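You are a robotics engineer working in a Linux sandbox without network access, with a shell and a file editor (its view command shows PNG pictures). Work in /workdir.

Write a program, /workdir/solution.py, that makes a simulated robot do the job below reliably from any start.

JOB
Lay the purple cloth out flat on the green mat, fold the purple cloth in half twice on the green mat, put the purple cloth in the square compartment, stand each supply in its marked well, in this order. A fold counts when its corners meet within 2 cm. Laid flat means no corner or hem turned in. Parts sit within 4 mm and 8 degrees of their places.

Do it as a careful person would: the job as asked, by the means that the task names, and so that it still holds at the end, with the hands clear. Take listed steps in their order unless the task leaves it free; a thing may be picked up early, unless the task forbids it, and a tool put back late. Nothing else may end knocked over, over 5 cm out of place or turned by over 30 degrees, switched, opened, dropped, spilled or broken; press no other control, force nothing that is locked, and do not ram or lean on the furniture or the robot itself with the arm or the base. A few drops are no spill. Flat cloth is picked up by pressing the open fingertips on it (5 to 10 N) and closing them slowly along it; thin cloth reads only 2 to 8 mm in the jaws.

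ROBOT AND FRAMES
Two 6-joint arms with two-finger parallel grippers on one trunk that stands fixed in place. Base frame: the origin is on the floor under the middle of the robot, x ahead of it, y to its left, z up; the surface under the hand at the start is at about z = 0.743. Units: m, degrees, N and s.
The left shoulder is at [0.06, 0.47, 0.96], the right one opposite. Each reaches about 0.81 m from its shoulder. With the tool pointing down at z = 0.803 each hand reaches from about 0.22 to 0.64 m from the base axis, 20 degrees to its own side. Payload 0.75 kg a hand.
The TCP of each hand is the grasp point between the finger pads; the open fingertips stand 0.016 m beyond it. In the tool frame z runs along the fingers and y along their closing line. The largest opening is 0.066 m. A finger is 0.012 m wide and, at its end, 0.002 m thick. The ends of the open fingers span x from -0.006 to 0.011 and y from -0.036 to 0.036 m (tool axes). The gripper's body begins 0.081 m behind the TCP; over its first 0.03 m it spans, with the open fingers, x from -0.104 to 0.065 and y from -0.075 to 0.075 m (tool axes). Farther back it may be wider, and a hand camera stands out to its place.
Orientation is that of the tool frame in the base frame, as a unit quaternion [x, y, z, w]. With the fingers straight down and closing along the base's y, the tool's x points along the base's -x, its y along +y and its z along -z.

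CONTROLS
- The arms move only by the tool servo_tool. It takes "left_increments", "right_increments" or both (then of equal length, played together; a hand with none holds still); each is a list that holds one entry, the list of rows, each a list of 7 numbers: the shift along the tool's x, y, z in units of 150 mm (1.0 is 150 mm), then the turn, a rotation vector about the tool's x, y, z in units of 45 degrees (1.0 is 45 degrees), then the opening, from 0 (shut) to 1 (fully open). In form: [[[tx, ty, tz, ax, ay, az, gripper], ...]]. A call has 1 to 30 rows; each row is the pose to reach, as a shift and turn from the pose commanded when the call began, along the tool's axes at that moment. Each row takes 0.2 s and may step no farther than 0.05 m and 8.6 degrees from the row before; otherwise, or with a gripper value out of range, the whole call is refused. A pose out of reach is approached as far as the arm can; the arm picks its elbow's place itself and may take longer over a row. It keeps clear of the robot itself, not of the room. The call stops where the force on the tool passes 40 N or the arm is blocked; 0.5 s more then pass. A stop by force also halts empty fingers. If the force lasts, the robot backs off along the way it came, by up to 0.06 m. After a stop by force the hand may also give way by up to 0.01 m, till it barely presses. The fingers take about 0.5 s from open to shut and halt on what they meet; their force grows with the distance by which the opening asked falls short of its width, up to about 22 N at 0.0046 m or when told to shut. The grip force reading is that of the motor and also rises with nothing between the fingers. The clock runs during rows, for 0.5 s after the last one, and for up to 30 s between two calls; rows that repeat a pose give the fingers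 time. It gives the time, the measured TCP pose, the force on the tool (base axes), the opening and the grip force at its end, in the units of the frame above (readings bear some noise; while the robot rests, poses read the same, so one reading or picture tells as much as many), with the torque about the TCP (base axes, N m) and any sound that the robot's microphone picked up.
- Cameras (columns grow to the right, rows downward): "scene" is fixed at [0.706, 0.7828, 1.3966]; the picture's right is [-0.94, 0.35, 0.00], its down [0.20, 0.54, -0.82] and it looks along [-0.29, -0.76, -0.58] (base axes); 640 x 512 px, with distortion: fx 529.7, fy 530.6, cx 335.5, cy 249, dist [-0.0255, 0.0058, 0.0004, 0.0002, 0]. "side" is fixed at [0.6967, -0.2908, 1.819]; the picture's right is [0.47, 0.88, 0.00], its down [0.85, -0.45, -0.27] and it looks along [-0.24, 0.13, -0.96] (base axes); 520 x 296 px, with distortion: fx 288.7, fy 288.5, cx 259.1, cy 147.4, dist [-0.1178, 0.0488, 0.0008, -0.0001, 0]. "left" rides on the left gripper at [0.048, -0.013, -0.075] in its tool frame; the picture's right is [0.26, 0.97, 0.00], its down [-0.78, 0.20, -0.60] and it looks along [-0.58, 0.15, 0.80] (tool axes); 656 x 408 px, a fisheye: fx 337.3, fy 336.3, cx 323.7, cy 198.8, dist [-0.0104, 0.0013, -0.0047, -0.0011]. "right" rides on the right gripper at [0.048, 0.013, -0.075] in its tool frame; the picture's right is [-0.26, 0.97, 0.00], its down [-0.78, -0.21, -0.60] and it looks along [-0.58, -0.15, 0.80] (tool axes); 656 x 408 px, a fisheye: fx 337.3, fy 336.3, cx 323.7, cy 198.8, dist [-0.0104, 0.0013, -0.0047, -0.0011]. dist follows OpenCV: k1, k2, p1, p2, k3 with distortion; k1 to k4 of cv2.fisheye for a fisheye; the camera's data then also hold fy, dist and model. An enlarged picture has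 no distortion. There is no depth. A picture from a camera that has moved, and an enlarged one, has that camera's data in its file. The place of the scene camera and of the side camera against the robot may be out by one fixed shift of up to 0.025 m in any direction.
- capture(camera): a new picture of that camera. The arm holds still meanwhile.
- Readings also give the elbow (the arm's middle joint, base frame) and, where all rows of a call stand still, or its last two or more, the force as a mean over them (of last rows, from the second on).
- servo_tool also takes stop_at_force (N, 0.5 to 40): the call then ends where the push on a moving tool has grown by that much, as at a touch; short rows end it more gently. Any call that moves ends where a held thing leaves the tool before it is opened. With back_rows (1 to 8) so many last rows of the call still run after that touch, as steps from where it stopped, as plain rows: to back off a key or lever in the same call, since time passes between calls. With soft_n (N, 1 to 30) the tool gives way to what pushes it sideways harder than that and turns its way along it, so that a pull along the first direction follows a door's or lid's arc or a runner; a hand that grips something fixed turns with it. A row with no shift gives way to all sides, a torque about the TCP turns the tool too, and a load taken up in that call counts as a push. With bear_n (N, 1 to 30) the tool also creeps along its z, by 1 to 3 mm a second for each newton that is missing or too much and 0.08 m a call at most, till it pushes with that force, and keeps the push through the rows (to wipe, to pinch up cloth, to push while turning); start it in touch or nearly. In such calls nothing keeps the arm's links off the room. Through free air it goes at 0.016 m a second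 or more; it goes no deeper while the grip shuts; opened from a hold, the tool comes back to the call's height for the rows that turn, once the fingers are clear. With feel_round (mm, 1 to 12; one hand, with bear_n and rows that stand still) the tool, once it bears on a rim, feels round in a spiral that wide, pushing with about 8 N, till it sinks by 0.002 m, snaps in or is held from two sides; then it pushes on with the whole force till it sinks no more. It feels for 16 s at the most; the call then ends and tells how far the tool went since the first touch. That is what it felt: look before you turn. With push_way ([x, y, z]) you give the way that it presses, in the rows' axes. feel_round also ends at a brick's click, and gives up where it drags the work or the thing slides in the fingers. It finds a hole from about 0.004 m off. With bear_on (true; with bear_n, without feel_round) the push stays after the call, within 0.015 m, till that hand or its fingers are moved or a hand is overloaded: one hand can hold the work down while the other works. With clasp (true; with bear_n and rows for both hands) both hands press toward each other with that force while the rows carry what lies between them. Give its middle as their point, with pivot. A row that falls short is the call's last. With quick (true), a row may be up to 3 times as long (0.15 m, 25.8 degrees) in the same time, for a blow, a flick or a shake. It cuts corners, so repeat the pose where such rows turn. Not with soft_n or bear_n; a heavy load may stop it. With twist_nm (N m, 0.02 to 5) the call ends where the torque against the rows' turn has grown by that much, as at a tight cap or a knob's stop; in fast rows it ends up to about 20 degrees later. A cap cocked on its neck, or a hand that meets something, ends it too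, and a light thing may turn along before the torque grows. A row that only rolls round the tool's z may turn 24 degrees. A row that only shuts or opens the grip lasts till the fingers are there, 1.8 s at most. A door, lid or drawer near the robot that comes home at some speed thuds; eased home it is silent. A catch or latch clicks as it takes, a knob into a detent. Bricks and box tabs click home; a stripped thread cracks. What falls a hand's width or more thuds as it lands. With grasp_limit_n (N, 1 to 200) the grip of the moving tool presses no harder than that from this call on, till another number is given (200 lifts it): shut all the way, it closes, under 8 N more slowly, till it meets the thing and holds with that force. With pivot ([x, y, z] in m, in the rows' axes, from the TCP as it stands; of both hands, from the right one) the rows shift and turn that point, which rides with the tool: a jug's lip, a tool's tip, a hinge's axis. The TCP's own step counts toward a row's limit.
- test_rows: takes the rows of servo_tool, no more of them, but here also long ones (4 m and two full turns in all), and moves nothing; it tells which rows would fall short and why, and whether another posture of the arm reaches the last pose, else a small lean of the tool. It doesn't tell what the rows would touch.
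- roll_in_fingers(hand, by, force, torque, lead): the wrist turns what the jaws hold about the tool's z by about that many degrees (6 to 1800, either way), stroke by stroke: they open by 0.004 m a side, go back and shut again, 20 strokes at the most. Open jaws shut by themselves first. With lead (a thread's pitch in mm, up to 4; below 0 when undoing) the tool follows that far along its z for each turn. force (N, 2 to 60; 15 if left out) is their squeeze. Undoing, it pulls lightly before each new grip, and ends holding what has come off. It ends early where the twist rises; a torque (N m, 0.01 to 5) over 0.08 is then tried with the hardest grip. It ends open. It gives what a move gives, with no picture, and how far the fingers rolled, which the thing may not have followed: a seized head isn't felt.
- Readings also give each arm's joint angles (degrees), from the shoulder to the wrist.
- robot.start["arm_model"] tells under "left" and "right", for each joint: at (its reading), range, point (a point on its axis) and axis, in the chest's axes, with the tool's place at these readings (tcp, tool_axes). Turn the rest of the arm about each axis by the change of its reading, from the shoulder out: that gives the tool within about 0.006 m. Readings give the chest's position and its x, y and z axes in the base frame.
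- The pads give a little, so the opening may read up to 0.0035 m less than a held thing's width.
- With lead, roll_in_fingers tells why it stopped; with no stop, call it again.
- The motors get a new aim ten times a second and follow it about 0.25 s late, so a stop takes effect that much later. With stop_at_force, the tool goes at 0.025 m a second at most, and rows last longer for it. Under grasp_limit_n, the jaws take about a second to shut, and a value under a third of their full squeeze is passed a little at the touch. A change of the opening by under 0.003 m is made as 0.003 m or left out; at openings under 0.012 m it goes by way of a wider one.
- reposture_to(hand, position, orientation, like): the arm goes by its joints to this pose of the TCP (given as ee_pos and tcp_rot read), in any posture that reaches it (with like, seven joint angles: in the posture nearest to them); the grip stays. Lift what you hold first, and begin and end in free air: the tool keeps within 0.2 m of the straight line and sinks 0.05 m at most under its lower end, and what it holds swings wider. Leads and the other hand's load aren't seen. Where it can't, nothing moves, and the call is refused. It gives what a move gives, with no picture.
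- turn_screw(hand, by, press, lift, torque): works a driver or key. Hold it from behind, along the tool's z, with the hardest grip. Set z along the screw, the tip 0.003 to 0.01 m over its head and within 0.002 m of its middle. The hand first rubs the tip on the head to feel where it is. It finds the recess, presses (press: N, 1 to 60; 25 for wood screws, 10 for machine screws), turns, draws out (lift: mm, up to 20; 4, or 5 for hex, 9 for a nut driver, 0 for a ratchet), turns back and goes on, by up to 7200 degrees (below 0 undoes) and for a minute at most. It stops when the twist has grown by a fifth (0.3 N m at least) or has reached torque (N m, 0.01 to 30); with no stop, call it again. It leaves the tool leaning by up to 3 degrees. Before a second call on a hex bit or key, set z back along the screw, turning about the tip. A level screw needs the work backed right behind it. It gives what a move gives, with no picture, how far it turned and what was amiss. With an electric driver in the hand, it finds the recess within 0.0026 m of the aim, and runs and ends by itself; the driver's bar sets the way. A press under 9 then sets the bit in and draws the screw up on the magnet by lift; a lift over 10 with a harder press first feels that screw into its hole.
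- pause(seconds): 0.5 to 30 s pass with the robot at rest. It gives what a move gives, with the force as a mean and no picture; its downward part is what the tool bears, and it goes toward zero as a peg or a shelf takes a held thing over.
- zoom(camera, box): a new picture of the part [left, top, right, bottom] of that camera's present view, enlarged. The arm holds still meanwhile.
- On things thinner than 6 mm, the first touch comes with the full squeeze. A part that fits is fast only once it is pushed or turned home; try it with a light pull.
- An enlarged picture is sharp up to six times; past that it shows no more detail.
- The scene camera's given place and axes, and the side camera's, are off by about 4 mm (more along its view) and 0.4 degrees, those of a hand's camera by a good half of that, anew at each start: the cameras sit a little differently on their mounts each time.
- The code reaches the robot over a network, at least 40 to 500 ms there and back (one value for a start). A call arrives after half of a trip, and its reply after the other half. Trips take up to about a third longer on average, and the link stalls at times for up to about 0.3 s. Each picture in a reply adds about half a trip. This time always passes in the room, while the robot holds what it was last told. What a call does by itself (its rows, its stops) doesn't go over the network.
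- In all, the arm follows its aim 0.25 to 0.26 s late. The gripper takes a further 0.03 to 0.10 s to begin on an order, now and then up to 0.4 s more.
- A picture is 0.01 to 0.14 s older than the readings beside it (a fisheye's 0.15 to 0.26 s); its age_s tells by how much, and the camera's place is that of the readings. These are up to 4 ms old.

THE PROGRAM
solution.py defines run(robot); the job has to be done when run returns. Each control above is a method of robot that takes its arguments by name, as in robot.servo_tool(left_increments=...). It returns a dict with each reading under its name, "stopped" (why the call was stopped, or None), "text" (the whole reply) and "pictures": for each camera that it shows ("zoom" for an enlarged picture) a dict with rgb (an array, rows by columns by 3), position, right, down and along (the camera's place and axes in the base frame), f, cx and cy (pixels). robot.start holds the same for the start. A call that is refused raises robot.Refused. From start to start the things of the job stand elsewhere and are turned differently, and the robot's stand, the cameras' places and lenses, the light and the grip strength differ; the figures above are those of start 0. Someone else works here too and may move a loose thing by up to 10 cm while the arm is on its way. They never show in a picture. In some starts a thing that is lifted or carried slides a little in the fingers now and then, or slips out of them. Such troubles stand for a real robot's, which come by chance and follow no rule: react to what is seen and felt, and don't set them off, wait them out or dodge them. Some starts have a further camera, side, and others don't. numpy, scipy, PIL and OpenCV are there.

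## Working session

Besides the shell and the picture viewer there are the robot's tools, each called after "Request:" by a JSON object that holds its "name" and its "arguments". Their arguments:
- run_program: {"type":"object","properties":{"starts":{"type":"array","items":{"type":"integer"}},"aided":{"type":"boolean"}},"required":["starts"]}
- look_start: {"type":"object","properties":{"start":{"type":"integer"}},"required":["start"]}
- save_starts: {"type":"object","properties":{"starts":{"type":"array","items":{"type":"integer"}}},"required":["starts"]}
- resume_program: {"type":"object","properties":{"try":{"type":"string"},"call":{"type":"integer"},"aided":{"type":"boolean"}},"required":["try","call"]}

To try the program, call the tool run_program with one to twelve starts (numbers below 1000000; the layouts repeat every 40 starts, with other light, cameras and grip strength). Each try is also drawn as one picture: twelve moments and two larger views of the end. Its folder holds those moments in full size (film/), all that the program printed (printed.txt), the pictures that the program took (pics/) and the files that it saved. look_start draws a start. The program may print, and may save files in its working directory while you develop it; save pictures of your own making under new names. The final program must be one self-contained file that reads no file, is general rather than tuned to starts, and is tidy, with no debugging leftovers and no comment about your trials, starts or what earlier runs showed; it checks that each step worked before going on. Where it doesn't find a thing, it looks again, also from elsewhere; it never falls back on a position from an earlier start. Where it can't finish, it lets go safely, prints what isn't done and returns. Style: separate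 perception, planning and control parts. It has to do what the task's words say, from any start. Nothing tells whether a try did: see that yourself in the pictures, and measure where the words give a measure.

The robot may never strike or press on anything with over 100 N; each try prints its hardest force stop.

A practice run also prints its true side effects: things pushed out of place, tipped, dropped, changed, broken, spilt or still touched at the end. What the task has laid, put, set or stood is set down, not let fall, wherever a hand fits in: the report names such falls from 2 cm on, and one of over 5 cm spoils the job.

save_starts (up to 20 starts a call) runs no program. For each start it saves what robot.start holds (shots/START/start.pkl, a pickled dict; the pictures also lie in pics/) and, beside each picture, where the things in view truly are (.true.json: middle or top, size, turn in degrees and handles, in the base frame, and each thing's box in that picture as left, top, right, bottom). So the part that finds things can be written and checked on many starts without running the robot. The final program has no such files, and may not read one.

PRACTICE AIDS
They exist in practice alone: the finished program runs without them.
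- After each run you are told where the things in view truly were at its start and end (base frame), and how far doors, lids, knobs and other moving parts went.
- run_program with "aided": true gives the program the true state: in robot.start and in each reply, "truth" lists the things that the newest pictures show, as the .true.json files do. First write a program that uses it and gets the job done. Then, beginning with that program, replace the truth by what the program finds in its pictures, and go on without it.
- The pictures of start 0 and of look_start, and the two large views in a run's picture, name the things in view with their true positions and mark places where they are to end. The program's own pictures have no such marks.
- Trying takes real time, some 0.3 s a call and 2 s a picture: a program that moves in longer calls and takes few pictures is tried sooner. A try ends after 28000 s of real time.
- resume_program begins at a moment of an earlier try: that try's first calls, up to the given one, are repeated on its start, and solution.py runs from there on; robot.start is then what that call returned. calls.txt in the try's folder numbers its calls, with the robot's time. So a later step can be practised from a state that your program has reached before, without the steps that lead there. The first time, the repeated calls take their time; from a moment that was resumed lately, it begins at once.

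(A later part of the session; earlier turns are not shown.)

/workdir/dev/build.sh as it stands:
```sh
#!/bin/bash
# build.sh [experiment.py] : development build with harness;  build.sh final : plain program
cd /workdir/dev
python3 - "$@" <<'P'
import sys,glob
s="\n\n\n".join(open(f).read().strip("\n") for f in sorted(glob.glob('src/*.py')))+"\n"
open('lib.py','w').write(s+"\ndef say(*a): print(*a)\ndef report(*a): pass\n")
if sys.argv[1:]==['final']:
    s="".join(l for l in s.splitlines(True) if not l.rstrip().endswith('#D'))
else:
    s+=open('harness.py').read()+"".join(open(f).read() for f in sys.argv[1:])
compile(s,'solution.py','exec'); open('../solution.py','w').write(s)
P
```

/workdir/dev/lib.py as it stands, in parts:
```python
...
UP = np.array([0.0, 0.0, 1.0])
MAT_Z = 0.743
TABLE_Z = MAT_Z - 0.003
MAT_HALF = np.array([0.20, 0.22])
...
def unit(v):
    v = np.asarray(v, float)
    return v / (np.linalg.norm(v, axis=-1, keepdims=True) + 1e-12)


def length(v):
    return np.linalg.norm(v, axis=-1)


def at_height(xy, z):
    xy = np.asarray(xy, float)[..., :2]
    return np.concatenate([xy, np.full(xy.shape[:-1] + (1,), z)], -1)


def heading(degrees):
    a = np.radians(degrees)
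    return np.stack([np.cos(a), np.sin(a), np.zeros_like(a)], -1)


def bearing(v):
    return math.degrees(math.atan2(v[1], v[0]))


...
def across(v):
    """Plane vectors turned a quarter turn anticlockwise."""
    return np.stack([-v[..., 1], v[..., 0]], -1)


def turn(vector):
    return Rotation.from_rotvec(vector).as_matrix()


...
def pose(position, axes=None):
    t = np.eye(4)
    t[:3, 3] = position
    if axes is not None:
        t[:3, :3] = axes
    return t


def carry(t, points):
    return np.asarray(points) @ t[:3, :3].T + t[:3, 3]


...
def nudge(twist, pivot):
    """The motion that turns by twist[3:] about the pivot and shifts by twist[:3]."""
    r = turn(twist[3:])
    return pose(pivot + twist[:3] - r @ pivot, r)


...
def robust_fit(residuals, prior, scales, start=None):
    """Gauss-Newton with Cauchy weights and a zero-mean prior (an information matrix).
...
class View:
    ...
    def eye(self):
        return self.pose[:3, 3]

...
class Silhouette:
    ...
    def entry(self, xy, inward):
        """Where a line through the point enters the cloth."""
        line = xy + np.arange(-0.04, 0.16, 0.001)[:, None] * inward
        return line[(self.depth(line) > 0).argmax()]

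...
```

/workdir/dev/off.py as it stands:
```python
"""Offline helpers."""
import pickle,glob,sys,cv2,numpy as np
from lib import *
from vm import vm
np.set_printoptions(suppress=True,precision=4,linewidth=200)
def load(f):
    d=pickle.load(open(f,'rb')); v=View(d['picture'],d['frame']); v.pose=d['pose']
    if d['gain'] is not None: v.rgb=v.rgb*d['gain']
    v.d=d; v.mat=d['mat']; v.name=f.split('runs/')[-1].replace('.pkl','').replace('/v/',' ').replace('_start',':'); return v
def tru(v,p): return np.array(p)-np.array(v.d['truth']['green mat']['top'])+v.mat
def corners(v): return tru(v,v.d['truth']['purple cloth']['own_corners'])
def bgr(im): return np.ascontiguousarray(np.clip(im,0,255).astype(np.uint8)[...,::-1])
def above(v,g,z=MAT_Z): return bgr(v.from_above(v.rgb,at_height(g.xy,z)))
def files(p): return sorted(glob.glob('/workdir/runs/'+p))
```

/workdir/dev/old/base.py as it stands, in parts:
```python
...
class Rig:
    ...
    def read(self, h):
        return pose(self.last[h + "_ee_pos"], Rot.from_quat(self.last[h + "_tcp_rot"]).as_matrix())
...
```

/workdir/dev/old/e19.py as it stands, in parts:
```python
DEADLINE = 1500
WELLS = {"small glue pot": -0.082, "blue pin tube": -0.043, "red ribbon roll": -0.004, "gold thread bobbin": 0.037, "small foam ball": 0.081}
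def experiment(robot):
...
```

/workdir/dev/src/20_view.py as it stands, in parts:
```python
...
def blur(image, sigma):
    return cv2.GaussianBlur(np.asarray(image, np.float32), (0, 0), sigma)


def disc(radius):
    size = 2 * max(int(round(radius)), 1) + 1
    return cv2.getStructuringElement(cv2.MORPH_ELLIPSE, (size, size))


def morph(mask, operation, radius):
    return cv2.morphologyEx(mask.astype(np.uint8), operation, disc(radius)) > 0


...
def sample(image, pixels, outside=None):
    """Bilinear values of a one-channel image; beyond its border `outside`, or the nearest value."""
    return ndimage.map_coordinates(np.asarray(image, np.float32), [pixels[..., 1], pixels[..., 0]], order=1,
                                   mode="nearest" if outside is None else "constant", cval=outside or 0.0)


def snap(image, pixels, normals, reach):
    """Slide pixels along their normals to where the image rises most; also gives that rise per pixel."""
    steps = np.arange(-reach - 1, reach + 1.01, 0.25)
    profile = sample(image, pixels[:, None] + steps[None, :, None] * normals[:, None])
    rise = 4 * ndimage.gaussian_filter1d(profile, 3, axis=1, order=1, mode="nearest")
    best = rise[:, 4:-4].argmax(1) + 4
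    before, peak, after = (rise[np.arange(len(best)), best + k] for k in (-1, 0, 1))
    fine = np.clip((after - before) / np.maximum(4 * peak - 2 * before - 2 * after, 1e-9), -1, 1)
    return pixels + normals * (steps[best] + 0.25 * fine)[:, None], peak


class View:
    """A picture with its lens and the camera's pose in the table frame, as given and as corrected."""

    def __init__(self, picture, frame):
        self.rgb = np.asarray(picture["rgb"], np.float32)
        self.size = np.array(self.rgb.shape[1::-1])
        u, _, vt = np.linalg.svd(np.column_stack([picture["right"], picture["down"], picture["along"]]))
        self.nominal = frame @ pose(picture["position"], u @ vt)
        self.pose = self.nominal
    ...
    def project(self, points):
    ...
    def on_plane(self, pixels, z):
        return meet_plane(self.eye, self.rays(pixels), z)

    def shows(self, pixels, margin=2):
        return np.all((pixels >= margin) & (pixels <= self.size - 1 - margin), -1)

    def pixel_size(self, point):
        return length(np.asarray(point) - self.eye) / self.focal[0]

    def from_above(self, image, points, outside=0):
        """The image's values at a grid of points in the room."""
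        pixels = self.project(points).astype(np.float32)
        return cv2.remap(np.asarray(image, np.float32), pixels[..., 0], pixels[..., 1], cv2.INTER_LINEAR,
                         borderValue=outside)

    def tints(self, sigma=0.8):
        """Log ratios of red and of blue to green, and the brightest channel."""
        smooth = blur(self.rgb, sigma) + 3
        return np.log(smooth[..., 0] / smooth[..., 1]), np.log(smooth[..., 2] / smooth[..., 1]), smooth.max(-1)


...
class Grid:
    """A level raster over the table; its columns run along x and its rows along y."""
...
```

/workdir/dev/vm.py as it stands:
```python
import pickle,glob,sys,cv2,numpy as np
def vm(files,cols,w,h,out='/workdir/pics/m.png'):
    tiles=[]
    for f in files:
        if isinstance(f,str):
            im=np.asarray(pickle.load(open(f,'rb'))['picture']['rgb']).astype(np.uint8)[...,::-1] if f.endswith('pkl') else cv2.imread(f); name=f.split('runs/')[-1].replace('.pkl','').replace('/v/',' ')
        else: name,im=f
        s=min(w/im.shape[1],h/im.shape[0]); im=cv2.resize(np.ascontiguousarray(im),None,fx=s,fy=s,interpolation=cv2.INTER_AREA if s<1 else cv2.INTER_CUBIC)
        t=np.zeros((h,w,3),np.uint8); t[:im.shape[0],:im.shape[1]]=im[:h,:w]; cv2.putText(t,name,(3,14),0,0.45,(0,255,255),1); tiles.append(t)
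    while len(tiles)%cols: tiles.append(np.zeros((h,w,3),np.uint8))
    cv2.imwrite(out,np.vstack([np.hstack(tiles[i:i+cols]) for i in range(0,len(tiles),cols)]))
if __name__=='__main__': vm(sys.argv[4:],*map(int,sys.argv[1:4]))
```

```bash
cd /workdir/dev; python3 - <<'P'
import re
s=open('src/20_view.py').read()
old=s[s.index("def snap("):s.index("class View")]
new='''def snap(image, pixels, normals, reach):
    """Slide pixels along their normals to where the image rises, or its colour changes, most; and by how much."""
    steps = np.arange(-reach - 1, reach + 1.01, 0.25)
    places = pixels[:, None] + steps[None, :, None] * normals[:, None]
    rises = [4 * ndimage.gaussian_filter1d(sample(channel, places), 3, axis=1, order=1, mode="nearest")
             for channel in np.atleast_3d(image).transpose(2, 0, 1)]
    rise = rises[0] if len(rises) == 1 else np.linalg.norm(rises, axis=0)
    best = rise[:, 4:-4].argmax(1) + 4
    before, peak, after = (rise[np.arange(len(best)), best + k] for k in (-1, 0, 1))
    fine = np.clip((after - before) / np.maximum(4 * peak - 2 * before - 2 * after, 1e-9), -1, 1)
    return pixels + normals * (steps[best] + 0.25 * fine)[:, None], peak


'''
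s=s.replace(old,new); open('src/20_view.py','w').write(s)
P
cat > src/35_supply_view.py <<'P'
# ======================================================================================
# Perception: the supplies and the case
# ======================================================================================

# A supply is a cylinder or the ball. `cap` is the height of the part that has the top's colour, and `well` the
# place of its marked well along the case's row of wells.
Supply = collections.namedtuple("Supply", "name radius height cap top side well")
BALL = Supply("foam ball", 0.022, 0.044, 0.0, "white", "white", 0.0808)
SUPPLIES = (Supply("glue pot", 0.016, 0.042, 0.013, "yellow", "white", -0.0823),
            Supply("pin tube", 0.010, 0.048, 0.010, "white", "blue", -0.0433),
            Supply("ribbon roll", 0.019, 0.030, 0.002, "red", "red", -0.0043),
            Supply("thread bobbin", 0.0125, 0.040, 0.004, "wood", "gold", 0.0369), BALL)

# Where a supply is: its middle, and the unit vector from its foot to its top.
Stance = collections.namedtuple("Stance", "centre axis")

RIM_Z = TABLE_Z + 0.024
WELL_DEPTH = 0.016
WELL_PLAY = 0.0008
COMPARTMENT = np.array([0.153, 0.0, -0.019])
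COMPARTMENT_HALF = 0.104


def supply_colours(view):
    """For each colour of the supplies, and for the robot's dark grey, where the picture has it."""
    red, blue, bright = view.tints()
    grain = view.pixel_size(view.on_plane(view.size * [0.5, 0.3], MAT_Z + 0.04))
    ring = cv2.morphologyEx(np.pad(disc(min(0.0055 / grain, 30)), 1), cv2.MORPH_GRADIENT, disc(1))
    wood = (red > 0.08) & (red < 0.5) & (blue < -0.22)
    yellow = wood & (blue < -0.85) & (bright > 105)
    return {"red": (red > 0.55) & (np.abs(blue) < 0.4), "blue": (red < -0.12) & (blue > 0.08),
            "white": (red > -0.08) & (red < 0.17) & (blue < 0.12) & (blue > red - 0.33) & (bright > 105),
            "yellow": yellow, "wood": wood & ~yellow, "gold": wood & (blue < -0.52) & (bright < 170),
            "dot": morph(bright < 0.8 * cv2.erode(np.where(wood, bright, 0), ring), cv2.MORPH_DILATE, 0.002 / grain),
            "grey": morph((np.abs(red) < 0.2) & (np.abs(blue) < 0.2) & (bright < 95), cv2.MORPH_OPEN, 4)}


class Figure:
    """Points on a supply that a camera would see, for one stance or an array of stances."""

    def __init__(self, supply, stance, eye):
        self.supply = supply
        self.centre, self.axis = (np.asarray(v)[..., None, :] for v in stance)
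        self.radius, self.half = supply.radius, supply.height / 2
        to_eye = eye - self.centre
        if supply is BALL:
            self.axis, self.half = unit(to_eye), 0.0
            self.radius = supply.radius / np.sqrt(1 - np.minimum(supply.radius / length(to_eye), 0.9) ** 2)
        self.aside = unit(np.cross(self.axis, to_eye + [1e-5, 0.0, 0.0]))
        self.front = np.cross(self.aside, self.axis)
        self.above, self.before = (to_eye * self.axis).sum(-1), (to_eye * self.front).sum(-1)
        self.limb = np.arccos(self.radius / np.maximum(self.before, self.radius))

    def points(self, angles, radii, heights):
        angles, radii, heights = (v[..., None] for v in np.broadcast_arrays(angles, radii, heights))
        return self.centre + radii * (np.cos(angles) * self.front + np.sin(angles) * self.aside) + heights * self.axis

    def outline(self, count, margin=0.0):
        """A loop round the figure: an arc of each end, and the two flanks."""
        arc, flank, parts = np.linspace(-1, 1, count), np.linspace(1, -1, count // 4 + 2)[1:-1], []
        for end in (1, -1):
            facing = end * self.above > self.half
            parts.append(self.points(np.where(facing, np.pi - end * arc * (np.pi - self.limb), end * arc * self.limb),
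                                     self.radius + margin, end * (self.half + margin / 2)))
            parts.append(self.points(end * self.limb, self.radius + margin, end * flank * self.half))
        return np.concatenate(parts, -2)

    def patches(self):
        """(colour, points, apparent size) of each part of the surface."""
        spiral, lattice = np.arange(10), np.linspace(0.1, 0.9, 9)
        found = []
        for end, colour in ((1, self.supply.top), (-1, self.supply.side)):
            size = np.pi * self.radius * np.maximum(end * self.above - self.half, 0.0)
            found.append((colour, self.points(2.4 * spiral, self.radius * np.sqrt((spiral + 2) / 15), end * self.half), size))
            if self.supply.top == "wood":
                found.append(("dot", self.points([0.0], 0.0, end * self.half), 2 * size))
        neck = self.half - self.supply.cap
        for colour, low, high in ((self.supply.side, -self.half, neck), (self.supply.top, neck, self.half)):
            points = self.points(self.limb * 0.5 * (np.arange(9) % 3 - 1), 0.92 * self.radius, low + lattice * (high - low))
            found.append((colour, points, 2 * (high - low) * np.maximum(self.before - self.radius, 0.0)))
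        return found


def likeness(sights, supply, stances):
    """From 0 to 1, how well (view, colours) pairs show the supply's colours at each stance and not around it."""
    total, weight = 0.0, 0.2
    for view, colours in sights:
        figure = Figure(supply, stances, view.eye)
        around, patches = view.project(figure.outline(8, 0.004)), figure.patches()
        whole = sum(np.sqrt(size[..., 0]) for _, _, size in patches) + 1e-9
        for colour, points, size in patches:
            pixels, share = view.project(points), np.sqrt(size[..., 0]) / whole
            inside = sample(colours[colour], pixels, 0.0)
            total = total + share * (inside.mean(-1) - sample(colours[colour], around, 0.0).mean(-1))
            weight = weight + share * np.maximum(inside, 1 - sample(colours["grey"], pixels, 1.0)).mean(-1)
    return total / weight


def resting(supply, places, axes, ground):
    """The stances of a supply that rests at each of the places with each of the axes."""
    places, axes = np.repeat(places, len(axes), 0), np.tile(axes, (len(places), 1))
    rise = np.where(np.abs(axes[:, 2]) > 0.5, supply.height / 2, supply.radius)
    return Stance(np.column_stack([places, ground(places) + rise]), axes)


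def find_supply(sights, supply, places, ground):
    """The stance, standing or lying near one of the places, that the views bear out; or None."""
    places = places[np.argsort(-likeness(sights, supply, resting(supply, places, [UP], ground)))[:120]]
    found = []
    for axes in ([UP], [-UP], heading(np.arange(0, 360, 15)))[:1 if supply is BALL else 3]:
        coarse = resting(supply, places, axes, ground)
        best = likeness(sights, supply, coarse).argmax()
        turned = turn(np.outer(np.radians([0, 6, -6, 12, -12]), UP)) @ coarse.axis[best]
        fine = resting(supply, Grid(coarse.centre[best], 0.008, 0.001).xy.reshape(-1, 2), turned, ground)
        scores = likeness(sights, supply, fine)
        top = scores > scores.max() - 0.02
        found.append((scores.max() - 0.06 * bool(found), Stance(fine.centre[top].mean(0), unit(fine.axis[top].mean(0)))))
    score, stance = max(found, key=lambda entry: entry[0])
    find_supply.scores = [round(float(s), 2) for s, _ in found]  #D
    return stance if score > 0.35 else None


def fit_supply(view, supply, stance, prior, reaches=(0.004, 0.002, 0.001)):
    """The stance refined on the supply's outline in a hand's picture, and the share of the outline that fits."""
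    twist, level = np.zeros(6), np.log(view.rgb + 25)
    for reach in reaches:
        move = nudge(twist, stance.centre)
        figure = Figure(supply, Stance(carry(move, stance.centre), move[:3, :3] @ stance.axis), view.eye)
        points = figure.outline(40)
        pixels = view.project(points)
        runs = np.roll(pixels, -1, 0) - np.roll(pixels, 1, 0)
        normals, points = across(unit(runs)), carry(np.linalg.inv(move), points)
        edges, contrast = snap(level, pixels, normals, max(reach / view.pixel_size(stance.centre), 2.0))
        on_end = np.abs((points - stance.centre) @ stance.axis) > figure.half - 0.001
        extent = length(runs) / 8 * on_end * view.shows(edges, 4)
        weights = np.sqrt(extent) * (contrast > 0.03)

        def misfit(trial):
            return ((view.project(carry(nudge(trial, stance.centre), points)) - edges) * normals).sum(1) * weights

        twist, _, rest = robust_fit(misfit, prior, (reach * 1500, reach * 700), twist)
    move = nudge(twist, stance.centre)
    return (Stance(carry(move, stance.centre), move[:3, :3] @ stance.axis),
            extent[np.abs(rest) < 2.0 * weights].sum() / (extent.sum() + 1e-9))


def well_of(case, supply):
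    return carry(case, [0.0, supply.well, 0.0])


def find_case(views, centre, half, supplies=SUPPLIES, yaw=0.0):
    """The pose of the middle of the case's row of wells, going by the given supplies' empty wells; or None."""
    grid, spokes = Grid(centre, half, 0.002), heading(np.arange(0, 360, 30))[:, :2]
    levels = [view.from_above(np.log(blur(view.rgb[..., 0], 0.8) + 10), at_height(grid.xy, RIM_Z), np.nan) for view in views]

    def beside(image, offset):
        return np.roll(image, -np.round(offset[1::-1] / grid.step).astype(int), (0, 1))

    roundness = {}
    for s in supplies:
        steps = [[beside(level, d * (s.radius + 0.004)) - beside(level, d * (s.radius - 0.002)) for d in spokes] for level in levels]
        roundness[s] = np.clip(np.nan_to_num(steps) / 0.25, -1, 1).mean(1).max(0)
    found = []
    for swing in range(-40, 41, 2):
        score = np.mean([beside(roundness[s], s.well * heading(yaw + swing + 90)) for s in supplies], 0)
        place = at_height(grid.xy.reshape(-1, 2)[blur(score, 0.7).argmax()], RIM_Z)
        found.append((score.max() - abs(swing) / 1000, pose(place, turn(UP * math.radians(yaw + swing)))))
    score, case = max(found, key=lambda entry: entry[0])
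    find_case.score = round(float(score), 2)  #D
    return case if score > 0.65 else None


def fit_wells(view, case, supplies, covered=None, reaches=(0.004, 0.0015)):
    """The case's pose refined on the rims of empty wells, and the share of the rims that fits.

    `covered` marks the part of the picture that a held thing takes up.
    """
    spokes = np.tile(heading(np.arange(0, 360, 5)), (len(supplies), 1))
    rims = np.vstack([well_of(case, s) + spokes[:72] * (s.radius + WELL_PLAY) for s in supplies])
    wood, level = supply_colours(view)["wood"], np.sqrt(view.rgb[..., 0] + 5)
    twist, pivot = np.zeros(6), rims.mean(0)
    prior = np.diag(np.array([0.004, 0.004, 0.0003, 1e-4, 1e-4, 0.03]) ** -2.0)
    for reach in reaches:
        points = carry(nudge(twist, pivot), rims)
        pixels = view.project(points)
        normals = across(unit(view.project(points + 0.0002 * np.cross(UP, spokes)) - pixels))
        edges, rise = snap(level, pixels, normals, max(reach / view.pixel_size(pivot), 2.0))
        good = view.shows(edges, 4) & (rise > 0.2) & (sample(wood, edges + 4 * normals) > 0.5)
        if covered is not None:
            good &= np.maximum(sample(covered, edges), sample(covered, pixels)) < 0.5

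        def misfit(trial):
            return ((view.project(carry(nudge(trial, pivot), rims)) - edges) * normals).sum(1) * good

        twist, _, rest = robust_fit(misfit, prior, (reach * 1000, reach * 500), twist)
    return nudge(twist, pivot) @ case, (good & (np.abs(rest) < 1.0)).mean()
P
./build.sh; cat > /tmp/t.py <<'P'
import sys,time; sys.path.insert(0,'/workdir/dev')
from off import *
TN={s:n for s,n in zip(SUPPLIES,["small glue pot","blue pin tube","red ribbon roll","gold thread bobbin","small foam ball"])}
def gr(mat): return lambda p:np.where((np.abs(p-mat[:2])<MAT_HALF).all(-1),MAT_Z,TABLE_Z)
if __name__=='__main__':
  for s in (0,1,4,5,6,7,9,12):
    fs=files(f'027_start{s}/v/*.pkl'); fs=[f for f in fs if int(f.split('/')[-1][:3])>20]; V=[load(f) for f in fs[:8]]; mat=V[0].mat
    for name,idx in (('scene',[0]),('both',[0,2]),('sc+hand',[0,4,6])):
        t=time.time(); sights=[(V[i],supply_colours(V[i])) for i in idx]; out=[]
        for u in SUPPLIES:
            st=find_supply(sights,u,Grid(mat+[0,0.4,0],0.215,0.005).xy.reshape(-1,2),gr(mat))
            out.append('%s %s'%(find_supply.scores,'--' if st is None else '%.0f%s'%(length(st.centre-tru(V[0],V[0].d['truth'][TN[u]]['centre']))*1000,'' if st.axis[2]>.5 else 'L')))
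        print(s,name,' | '.join(out).replace('0.','.'),'%.1fs'%(time.time()-t))
    out=[]
    for i in (1,3,5,7):
        c=find_case([V[i]],mat+[0,-0.38,0],np.array([0.28,0.22])); out.append((find_case.score,c is not None and ((c[:2,3]-mat[:2]-[-.1265,-.355])*1000).round().tolist(),c is not None and round(bearing(c[:3,0]))))
        if i>4 and c is not None: c,sh=fit_wells(V[i],c,SUPPLIES); out.append((((c[:2,3]-mat[:2]-[-.1265,-.355])*1000).round(1).tolist(),round(bearing(c[:3,0]),1),round(float(sh),2)))
    print('   case',*out)
P
python3 /tmp/t.py
```

```text
0 scene [.8, .48, .48] 1 | [.75, .26, .5] 0 | [.83, .77, .77] 1 | [.52, .41, .31] 2 | [.83] 0 0.8s
0 both [.61, .37, .34] 1 | [.73, .16, .3] 1 | [.89, .78, .8] 1 | [.56, .45, .22] 1 | [.84] 3 1.8s
0 sc+hand [.72, .45, .49] 1 | [.8, .2, .33] 0 | [.9, .81, .77] 1 | [.54, .45, .4] 1 | [.94] 1 2.9s
   case (1.0, [-2.0, 1.0], 0) (1.0, [-2.0, 1.0], 0) (1.0, [1.0, 1.0], 0) ([0.2, -0.4], 0.0, 1.0) (1.0, [1.0, 1.0], 0) ([0.4, 0.1], -0.1, 0.99)
1 scene [.34, .42, .6] 226L | [.41, .12, .33] 3 | [.74, .64, .67] 1 | [.67, .54, .36] 3 | [.76] 183 0.9s
1 both [.32, .34, .55] 233L | [.49, .12, .28] 1 | [.82, .73, .75] 1 | [.61, .53, .25] 1 | [.68] 365 1.7s
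1 sc+hand [.39, .4, .35] 183L | [.58, .12, .28] 1 | [.87, .78, .73] 1 | [.5, .39, .26] 2 | [.68] 369 2.9s
   case (1.0, [1.0, 1.0], 0) (1.0, [-2.0, 1.0], 0) (1.0, [1.0, 1.0], 0) ([-0.1, -0.3], -0.0, 1.0) (1.0, [1.0, 1.0], 0) ([0.1, 0.3], -0.1, 0.99)
4 scene [.78, .4, .46] 0 | [.58, .09, .25] 2 | [.0, -.06, -.06] -- | [.35, .3, .29] 0 | [.83] 0 0.9s
4 both [.66, .45, .42] 1 | [.66, .04, .21] 1 | [.8, .73, .77] 1 | [.43, .37, .21] 1 | [.91] 1 1.8s
4 sc+hand [.75, .48, .41] 1 | [.7, .12, .32] 1 | [.85, .78, .75] 1 | [.45, .35, .22] 1 | [.94] 1 2.8s
   case (1.0, [-2.0, 1.0], 0) (1.0, [1.0, 1.0], 0) (1.0, [1.0, 1.0], 0) ([1.1, -0.5], -0.0, 1.0) (1.0, [1.0, 1.0], 0) ([1.3, 0.3], -0.1, 0.97)
5 scene [.41, .37, .55] 253L | [.37, .06, .3] 112 | [.83, .75, .77] 1 | [.63, .52, .34] 1 | [.82] 71 0.9s
5 both [.38, .44, .41] 209L | [.43, .0, .18] 0 | [.88, .8, .8] 2 | [.61, .51, .26] 0 | [.84] 5 1.7s
5 sc+hand [.57, .47, .43] 1 | [.59, .04, .19] 1 | [.92, .83, .78] 1 | [.45, .39, .25] 2 | [.88] 5 3.0s
   case (0.6, False, False) (1.0, [-2.0, 1.0], 0) (1.0, [-2.0, 1.0], 0) ([-0.6, 0.1], 0.0, 1.0) (0.99, [-2.0, 1.0], 0) ([-1.0, 0.4], -0.1, 0.97)
6 scene [.8, .47, .59] 1 | [.67, .14, .37] 1 | [.81, .76, .77] 3 | [.44, .39, .57] 289L | [.83] 0 0.8s
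6 both [.62, .49, .56] 1 | [.73, .09, .37] 0 | [.88, .8, .8] 1 | [.46, .38, .2] 1 | [.91] 1 1.6s
6 sc+hand [.69, .5, .43] 0 | [.74, .07, .21] 1 | [.91, .84, .78] 2 | [.43, .37, .19] 2 | [.94] 0 2.6s
   case (1.0, [0.0, 1.0], 0) (1.0, [-2.0, 1.0], 0) (1.0, [0.0, 1.0], 0) ([1.0, -0.3], 0.0, 1.0) (1.0, [0.0, 1.0], 0) ([0.7, 0.3], -0.1, 0.99)
7 scene [.82, .47, .49] 1 | [.37, .08, .27] 103 | [.79, .72, .77] 2 | [.54, .44, .29] 3 | [.83] 1 1.0s
7 both [.66, .49, .48] 1 | [.35, .08, .25] 184 | [.88, .76, .77] 1 | [.51, .45, .28] 0 | [.91] 1 1.9s
7 sc+hand [.74, .46, .48] 0 | [.35, .11, .31] -- | [.91, .84, .79] 1 | [.56, .46, .38] 1 | [.92] 1 2.9s
   case (1.0, [-2.0, 1.0], 0) (1.0, [0.0, 1.0], 0) (0.98, [0.0, 1.0], 0) ([0.3, -0.1], -0.0, 0.97) (0.98, [0.0, 1.0], 0) ([0.6, 0.6], -0.1, 0.96)
9 scene [.66, .45, .48] 0 | [.83, .3, .43] 1 | [.79, .7, .77] 0 | [.46, .4, .26] 2 | [.83] 0 0.9s
9 both [.57, .47, .49] 1 | [.78, .14, .26] 1 | [.88, .8, .8] 1 | [.47, .41, .2] 1 | [.91] 1 1.8s
9 sc+hand [.7, .45, .47] 1 | [.7, .17, .31] 2 | [.9, .82, .72] 2 | [.5, .43, .36] 2 | [.94] 1 2.8s
   case (1.0, [-2.0, 1.0], 0) (1.0, [0.0, 1.0], 0) (0.98, [0.0, 1.0], 0) ([0.1, 0.3], 0.1, 0.97) (0.97, [-2.0, 1.0], 0) ([-0.6, -0.0], -0.0, 0.95)
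12 scene [.35, .47, .49] 229L | [.69, .15, .44] 0 | [.83, .77, .77] 0 | [.29, .08, .38] 165L | [.83] 2 0.9s
12 both [.35, .46, .48] 234L | [.73, .06, .25] 0 | [.9, .83, .81] 1 | [.22, .04, .22] -- | [.91] 2 1.6s
12 sc+hand [.33, .48, .49] 239L | [.69, .12, .55] 1 | [.9, .82, .8] 2 | [.33, .07, .28] -- | [.94] 2 2.9s
   case (1.0, [0.0, 1.0], 0) (1.0, [-2.0, 1.0], 0) (0.98, [0.0, 1.0], 0) ([-0.3, 0.3], 0.1, 0.99) (1.0, [-2.0, 1.0], 0) ([-0.6, 0.1], -0.1, 0.99)
```

```bash
cd /workdir/dev; cat > /tmp/t2.py <<'P'
import sys; sys.path.insert(0,'/workdir/dev')
from off import *
COL=dict(wood=(60,90,120),grey=(70,70,70),white=(255,255,255),red=(0,0,255),blue=(255,0,0),gold=(0,140,255),yellow=(0,255,255),dot=(255,0,255))
def classes(v):
    im=np.zeros(v.rgb.shape,np.uint8); C=supply_colours(v)
    for k,c in COL.items(): im[C[k]]=c
    return im
if __name__=='__main__':
  tiles=[]
  for p in sys.argv[1:]:
    v=load(files(p)[0]); tiles+=[(v.name,bgr(v.rgb)),('',classes(v))]
  vm(tiles,6,320,240)
P
python3 /tmp/t2.py '027_start1/v/021*' '027_start1/v/023*' '027_start1/v/026*' '027_start5/v/021*' '027_start5/v/022*' '027_start5/v/023*' '027_start9/v/157*' '027_start9/v/084*' '027_start9/v/047*'
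```

```text
(no output)
```

View /workdir/pics/m.png

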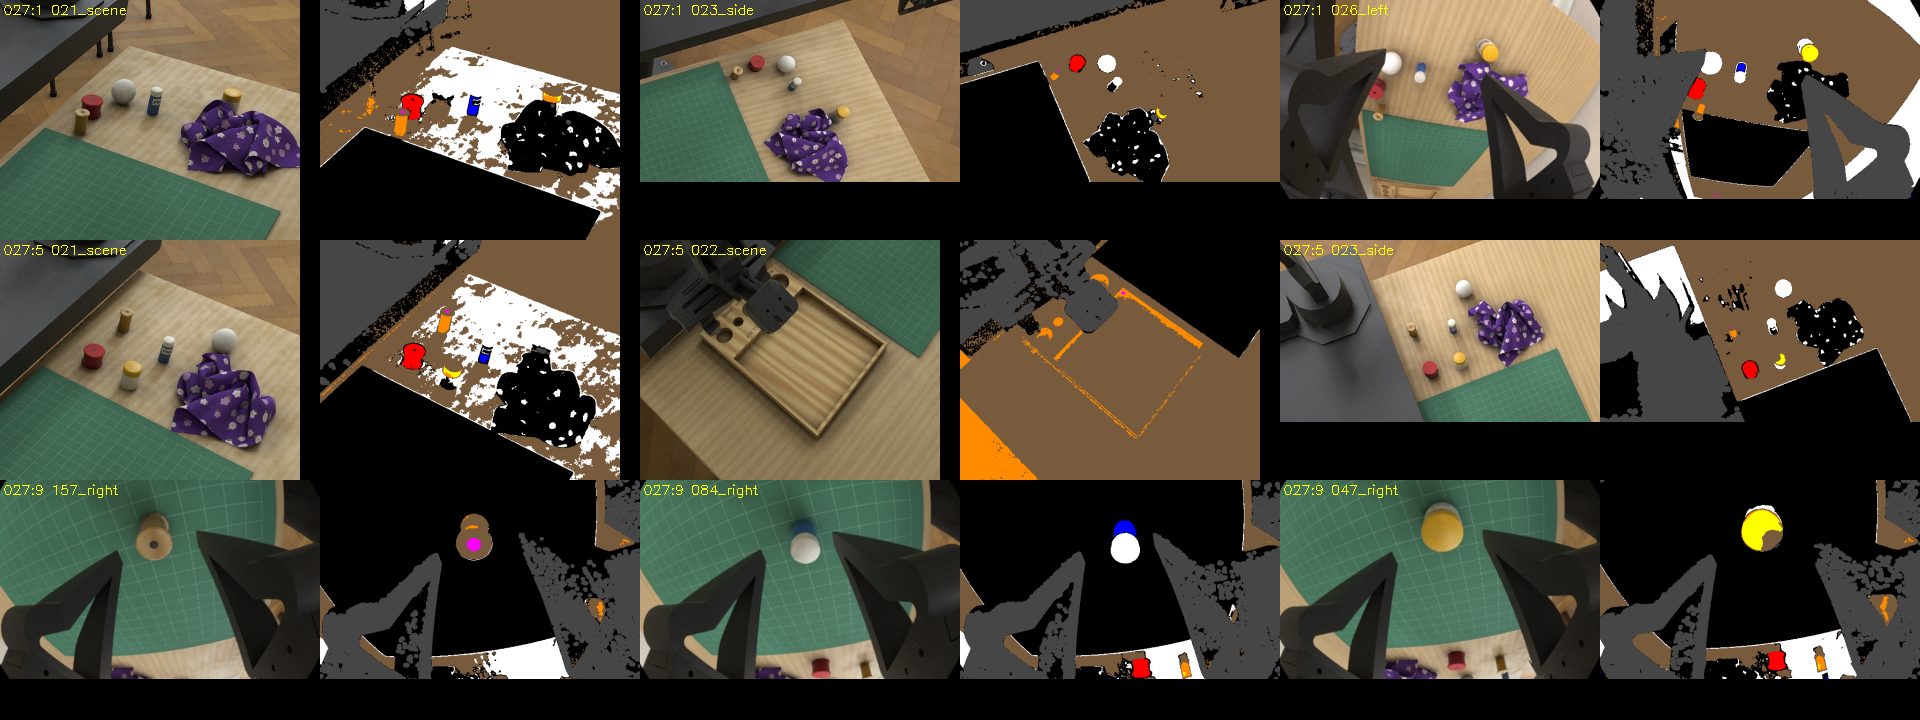

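```bash
cd /workdir/dev; python3 - <<'P'
s=open('src/35_supply_view.py').read()
old=s[s.index("def supply_colours("):s.index("class Figure")]
new='''def ramp(values, none, full):
    return np.clip((values - none) / (full - none), 0.0, 1.0)


def supply_colours(view):
    """From 0 to 1, how much each pixel has each colour of the supplies, and the robot's dark grey."""
    red, blue, bright = view.tints()
    warmth, grain = red - blue, view.pixel_size(view.on_plane(view.size * [0.5, 0.3], MAT_Z + 0.04))
    ring = cv2.morphologyEx(np.pad(disc(min(0.0055 / grain, 30)), 1), cv2.MORPH_GRADIENT, disc(1))
    wood = (red > 0.03) & (red < 0.55) & (blue < -0.12)
    return {"red": ramp(red, 0.35, 0.6) * ramp(np.abs(blue), 0.45, 0.3),
            "blue": ramp(warmth, 0.0, -0.25) * ramp(blue, -0.08, 0.04) * ramp(red, 0.05, -0.05),
            "white": ramp(warmth, 0.48, 0.15) * ramp(red, -0.2, -0.1) * ramp(blue, 0.2, 0.1) * ramp(bright, 70, 110),
            "yellow": wood * ramp(blue, -0.4, -0.85) * ramp(bright, 80, 130),
            "gold": wood * ramp(warmth, 0.3, 0.9) * ramp(warmth, 1.9, 1.5) * ramp(bright, 200, 150),
            "wood": wood,
            "dot": morph(bright < 0.8 * cv2.erode(wood * bright, ring), cv2.MORPH_DILATE, 0.002 / grain),
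            "grey": morph((np.abs(red) < 0.25) & (np.abs(blue) < 0.25) & (bright < 95), cv2.MORPH_OPEN, 4)}


'''
s=s.replace(old,new)
old=s[s.index("    total, weight = 0.0, 0.2"):s.index("def resting")]
new='''    totals, weights = collections.defaultdict(lambda: 0.03), collections.defaultdict(lambda: 0.1)
    for view, colours in sights:
        figure = Figure(supply, stances, view.eye)
        around, patches = view.project(figure.outline(8, 0.004)), figure.patches()
        whole = sum(size[..., 0] for _, _, size in patches) + 1e-9
        for colour, points, size in patches:
            pixels, share = view.project(points), size[..., 0] / whole
            inside = sample(colours[colour], pixels, 0.0)
            outside = 0.0 if colour == "wood" else sample(colours[colour], around, 0.0).mean(-1)
            totals[colour] += share * (inside.mean(-1) - outside)
            weights[colour] += share * np.maximum(inside, 1 - sample(colours["grey"], pixels, 1.0)).mean(-1)
    return np.exp(np.mean([np.log(np.maximum(totals[c] / weights[c], 0.02)) for c in totals], 0))


'''
s=s.replace(old,new); open('src/35_supply_view.py','w').write(s)
P
./build.sh; python3 /tmp/t.py | grep -v case
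```

```text
0 scene [.82, .24, .5] 1 | [.83, .28, .61] 1 | [.93, .87, .88] 1 | [.71, .45, .4] 1 | [.92] 1 0.9s
0 both [.62, .24, .3] 1 | [.77, .24, .32] 2 | [.95, .88, .85] 2 | [.78, .51, .29] 1 | [.72] 3 1.5s
0 sc+hand [.76, .24, .37] 2 | [.84, .24, .39] 0 | [.96, .89, .84] 1 | [.8, .52, .39] 0 | [.84] 1 2.6s
1 scene [.35, .24, .37] 153L | [.46, .24, .3] 1 | [.81, .73, .74] 2 | [.77, .58, .35] 2 | [.5] 140 0.8s
1 both [.3, .24, .3] -- | [.5, .24, .28] 1 | [.87, .81, .79] 2 | [.8, .55, .33] 1 | [.49] 4 1.4s
1 sc+hand [.35, .26, .38] 201L | [.64, .05, .36] 1 | [.91, .85, .77] 1 | [.71, .48, .35] 1 | [.64] 3 2.9s
4 scene [.78, .36, .46] 1 | [.72, .33, .36] 2 | [.3, .24, .24] -- | [.51, .29, .33] 14 | [.93] 0 0.9s
4 both [.64, .24, .24] 1 | [.65, .24, .24] 2 | [.93, .86, .85] 1 | [.66, .32, .31] 1 | [.94] 1 1.6s
4 sc+hand [.79, .24, .44] 1 | [.71, .24, .29] 2 | [.94, .88, .84] 0 | [.61, .29, .36] 2 | [.95] 1 2.7s
5 scene [.3, .24, .24] -- | [.48, .24, .4] 1 | [.93, .86, .87] 1 | [.79, .57, .36] 0 | [.61] 10 0.8s
5 both [.37, .24, .24] 0 | [.47, .24, .28] 1 | [.94, .88, .87] 1 | [.83, .57, .33] 0 | [.65] 5 1.7s
5 sc+hand [.59, .27, .4] 1 | [.66, .05, .39] 1 | [.96, .89, .86] 0 | [.79, .55, .4] 2 | [.79] 4 3.0s
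6 scene [.76, .24, .47] 1 | [.78, .29, .52] 1 | [.92, .86, .88] 1 | [.68, .35, .46] 2 | [.94] 0 0.9s
6 both [.61, .24, .42] 1 | [.74, .29, .46] 0 | [.95, .89, .87] 1 | [.7, .35, .36] 1 | [.87] 2 1.8s
6 sc+hand [.66, .24, .36] 1 | [.73, .24, .31] 0 | [.97, .9, .84] 1 | [.69, .36, .28] 2 | [.89] 2 3.0s
7 scene [.81, .29, .49] 1 | [.31, .25, .34] -- | [.92, .85, .87] 1 | [.69, .44, .37] 2 | [.93] 1 1.0s
7 both [.68, .24, .33] 1 | [.3, .24, .34] -- | [.94, .88, .85] 2 | [.74, .45, .33] 0 | [.8] 1 1.8s
7 sc+hand [.73, .24, .36] 2 | [.37, .24, .32] 2 | [.96, .9, .86] 0 | [.75, .46, .4] 0 | [.83] 0 2.9s
9 scene [.65, .24, .39] 2 | [.81, .29, .54] 2 | [.9, .84, .87] 1 | [.66, .4, .39] 1 | [.89] 0 0.9s
9 both [.56, .24, .24] 1 | [.75, .24, .29] 1 | [.94, .88, .86] 0 | [.7, .41, .27] 1 | [.79] 2 1.8s
9 sc+hand [.69, .24, .35] 2 | [.76, .24, .3] 2 | [.96, .9, .84] 1 | [.7, .42, .38] 1 | [.82] 3 3.1s
12 scene [.3, .24, .24] -- | [.65, .24, .48] 0 | [.94, .88, .88] 0 | [.33, .24, .27] -- | [.71] 4 0.9s
12 both [.3, .24, .24] -- | [.67, .24, .3] 0 | [.96, .9, .87] 0 | [.44, .32, .37] 188 | [.79] 3 1.6s
12 sc+hand [.33, .28, .4] 269L | [.68, .26, .38] 1 | [.96, .89, .85] 2 | [.33, .24, .28] -- | [.83] 2 2.7s
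```

```bash
cd /workdir/dev; cat > /tmp/t3.py <<'P'
import sys; sys.path.insert(0,'/tmp')
from t import *
tiles=[]
STAND=np.diag(np.array([.004,.004,.0015,.005,.005,.005])**-2.)
def over(v,u,st,name):
    im=cv2.resize(bgr(v.rgb[:240,200:460]*1.2),None,fx=2,fy=2)
    for p in v.project(Figure(u,st,v.eye).outline(24)): cv2.circle(im,(int((p[0]-200)*2+1),int(p[1]*2+1)),2,(255,255,0),-1)
    tiles.append((name,im))
R=collections.defaultdict(list)
for s in (1,4,5,6,9,12):
    fs=[f for f in files(f'027_start{s}/v/*.pkl') if int(f.split('/')[-1][:3])>31][:50]
    for k,u in enumerate(SUPPLIES):
        V=[load(f) for f in fs[10*k:10*k+10]]; mat=V[0].mat; T=lambda v:tru(v,v.d['truth'][TN[u]]['centre'])
        for i in (0,4):
            v=V[i]; st=find_supply([(v,supply_colours(v))],u,Grid(T(v),0.03,0.004).xy.reshape(-1,2),gr(mat))
            if st is None: print(s,u.name,i,'none',find_supply.scores); continue
            f,sh=fit_supply(v,u,st,STAND); R[u.name,i].append([*(f.centre-T(v))*1000,sh,find_supply.scores[0],max(find_supply.scores[1:] or [0])])
            if s in (1,5) and i==0: over(v,u,f,v.name)
        ref=None
        for i in (5,6,7):
            v=V[i]; t=v.d['tips']['right']; depth=0.028 if u is BALL else 0.018; st=Stance(carry(t,[0,0,u.height/2-depth]),-t[:3,2]) if ref is None else Stance(carry(t,ref.centre),t[:3,:3]@ref.axis)
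            A=np.kron(np.eye(2),t[:3,:3]); pr=A@np.diag(np.array([.003,.002,.003,.01,.06,.01])**-2.)@A.T
            f,sh=fit_supply(v,u,st,pr); g=Stance(carry(np.linalg.inv(t),f.centre),f.axis@t[:3,:3]); foot=lambda g:g.centre-g.axis*u.height/2*(u is not BALL)
            if ref is None: ref=g; R[u.name,i].append([*(f.centre-T(v))*1000,sh,g.axis[0]*57,v.d['truth'][TN[u]]['tilt']])
            else: R[u.name,i].append([*(foot(g)-foot(ref))*1000,sh,(g.axis-ref.axis)[0]*57,0])
            if s in (1,5) and i!=6: over(v,u,f,v.name)
for k,r in R.items(): print(k,np.mean(r,0).round(2),np.std(r,0).round(2),np.min(r,0)[3:5].round(2))
vm(tiles,6,300,277)
P
python3 /tmp/t3.py
```

```text
1 pin tube 0 none [0.3, 0.24, 0.24]
1 ribbon roll 0 none [0.3, 0.24, 0.24]
1 thread bobbin 0 none [0.3, 0.24, 0.24]
1 foam ball 0 none [0.3]
4 ribbon roll 0 none [0.3, 0.24, 0.24]
4 thread bobbin 0 none [0.3, 0.24, 0.24]
4 foam ball 0 none [0.3]
5 thread bobbin 0 none [0.3, 0.24, 0.24]
5 foam ball 0 none [0.3]
6 pin tube 0 none [0.3, 0.24, 0.24]
6 ribbon roll 0 none [0.3, 0.24, 0.24]
6 thread bobbin 0 none [0.3, 0.24, 0.24]
6 foam ball 0 none [0.3]
9 pin tube 0 none [0.3, 0.24, 0.24]
9 ribbon roll 0 none [0.3, 0.24, 0.24]
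9 thread bobbin 0 none [0.3, 0.24, 0.24]
9 foam ball 0 none [0.3]
12 pin tube 0 none [0.3, 0.24, 0.24]
12 ribbon roll 0 none [0.3, 0.24, 0.24]
12 thread bobbin 0 none [0.3, 0.24, 0.24]
12 foam ball 0 none [0.3]
('glue pot', 0) [ 0.26 -0.37 -5.35  0.96  0.71  0.37] [1.02 0.54 0.59 0.04 0.06 0.03] [0.88 0.59]
('glue pot', 4) [-0.21  1.29 -3.73  1.    0.74  0.39] [0.27 0.44 0.31 0.01 0.03 0.01] [0.98 0.72]
('glue pot', 5) [-0.3   1.28 -3.82  0.96 -0.13  0.67] [0.66 0.4  0.37 0.02 0.2  0.47] [ 0.93 -0.42]
('glue pot', 6) [-0.23 -0.22  0.53  0.94  0.27  0.  ] [0.31 0.22 0.32 0.01 0.17 0.  ] [ 0.93 -0.  ]
('glue pot', 7) [-0.06 -0.17  0.44  0.92  0.25  0.  ] [0.49 0.25 0.32 0.03 0.23 0.  ] [ 0.88 -0.06]
('pin tube', 4) [-0.3  -0.17  0.5   0.93  0.82  0.46] [0.75 0.68 2.18 0.12 0.06 0.03] [0.66 0.73]
('pin tube', 5) [ 1.24 -5.5  19.4   0.64  4.    0.67] [ 1.97  5.64 15.39  0.21  2.44  1.11] [0.42 0.35]
('pin tube', 6) [-1.01 -1.28  0.78  0.88 -0.54  0.  ] [2.64 1.15 2.26 0.08 1.86 0.  ] [ 0.75 -3.1 ]
('pin tube', 7) [ 0.69 -1.02  0.05  0.9  -1.92  0.  ] [4.04 1.17 2.16 0.08 2.04 0.  ] [ 0.76 -5.79]
('ribbon roll', 4) [-0.02  0.12  0.2   0.96  0.89  0.86] [0.34 0.88 2.12 0.04 0.02 0.01] [0.89 0.86]
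('ribbon roll', 5) [  -1.86 -168.05  100.82    0.36    3.59    0.17] [  4.14 230.3  104.42   0.32   4.95   0.37] [ 0.   -0.86]
('ribbon roll', 6) [-1.05 -0.5   4.19  0.79 -1.93  0.  ] [3.11 1.22 4.44 0.2  3.99 0.  ] [ 0.49 -9.63]
('ribbon roll', 7) [-1.92 -0.4   3.53  0.85 -0.14  0.  ] [2.26 0.82 3.6  0.09 4.64 0.  ] [ 0.71 -9.97]
('thread bobbin', 4) [ 0.29 -0.11 -1.11  0.98  0.61  0.44] [0.63 0.44 0.95 0.02 0.03 0.05] [0.95 0.59]
('thread bobbin', 5) [  -3.33 -250.56  136.67    0.27   -1.67    0.  ] [  1.04 244.26 102.07   0.27   2.2    0.  ] [ 0.   -6.21]
('thread bobbin', 6) [ 0.23  0.22 -3.16  0.67 -0.08  0.  ] [5.68 1.76 8.04 0.19 3.77 0.  ] [ 0.41 -6.16]
('thread bobbin', 7) [-1.01  0.47  0.31  0.8  -1.34  0.  ] [1.99 0.69 2.56 0.15 3.44 0.  ] [ 0.52 -6.38]
('foam ball', 4) [ 11.53  -1.06 -21.4    0.61   0.88   0.  ] [16.59  1.77 28.56  0.3   0.09  0.  ] [0.26 0.75]
('foam ball', 5) [  -2.01 -332.46  177.24    0.12   -0.12    5.67] [  3.17 230.55  94.81   0.16   0.17   9.29] [ 0.  -0.4]
('foam ball', 6) [-0.63 -0.33  1.39  0.28  0.17  0.  ] [2.65 1.2  2.03 0.22 0.83 0.  ] [ 0.   -0.38]
('foam ball', 7) [-1.13 -0.39 -1.63  0.46  1.23  0.  ] [3.52 1.84 3.1  0.09 1.36 0.  ] [ 0.35 -0.25]
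('pin tube', 0) [-0.33  0.02 -2.28  0.99  0.7   0.37] [0.51 0.24 0.05 0.01 0.02 0.03] [0.99 0.68]
('ribbon roll', 0) [ 0.53 -0.29 -2.45  1.    0.91  0.86] [0. 0. 0. 0. 0. 0.] [1.   0.91]
```

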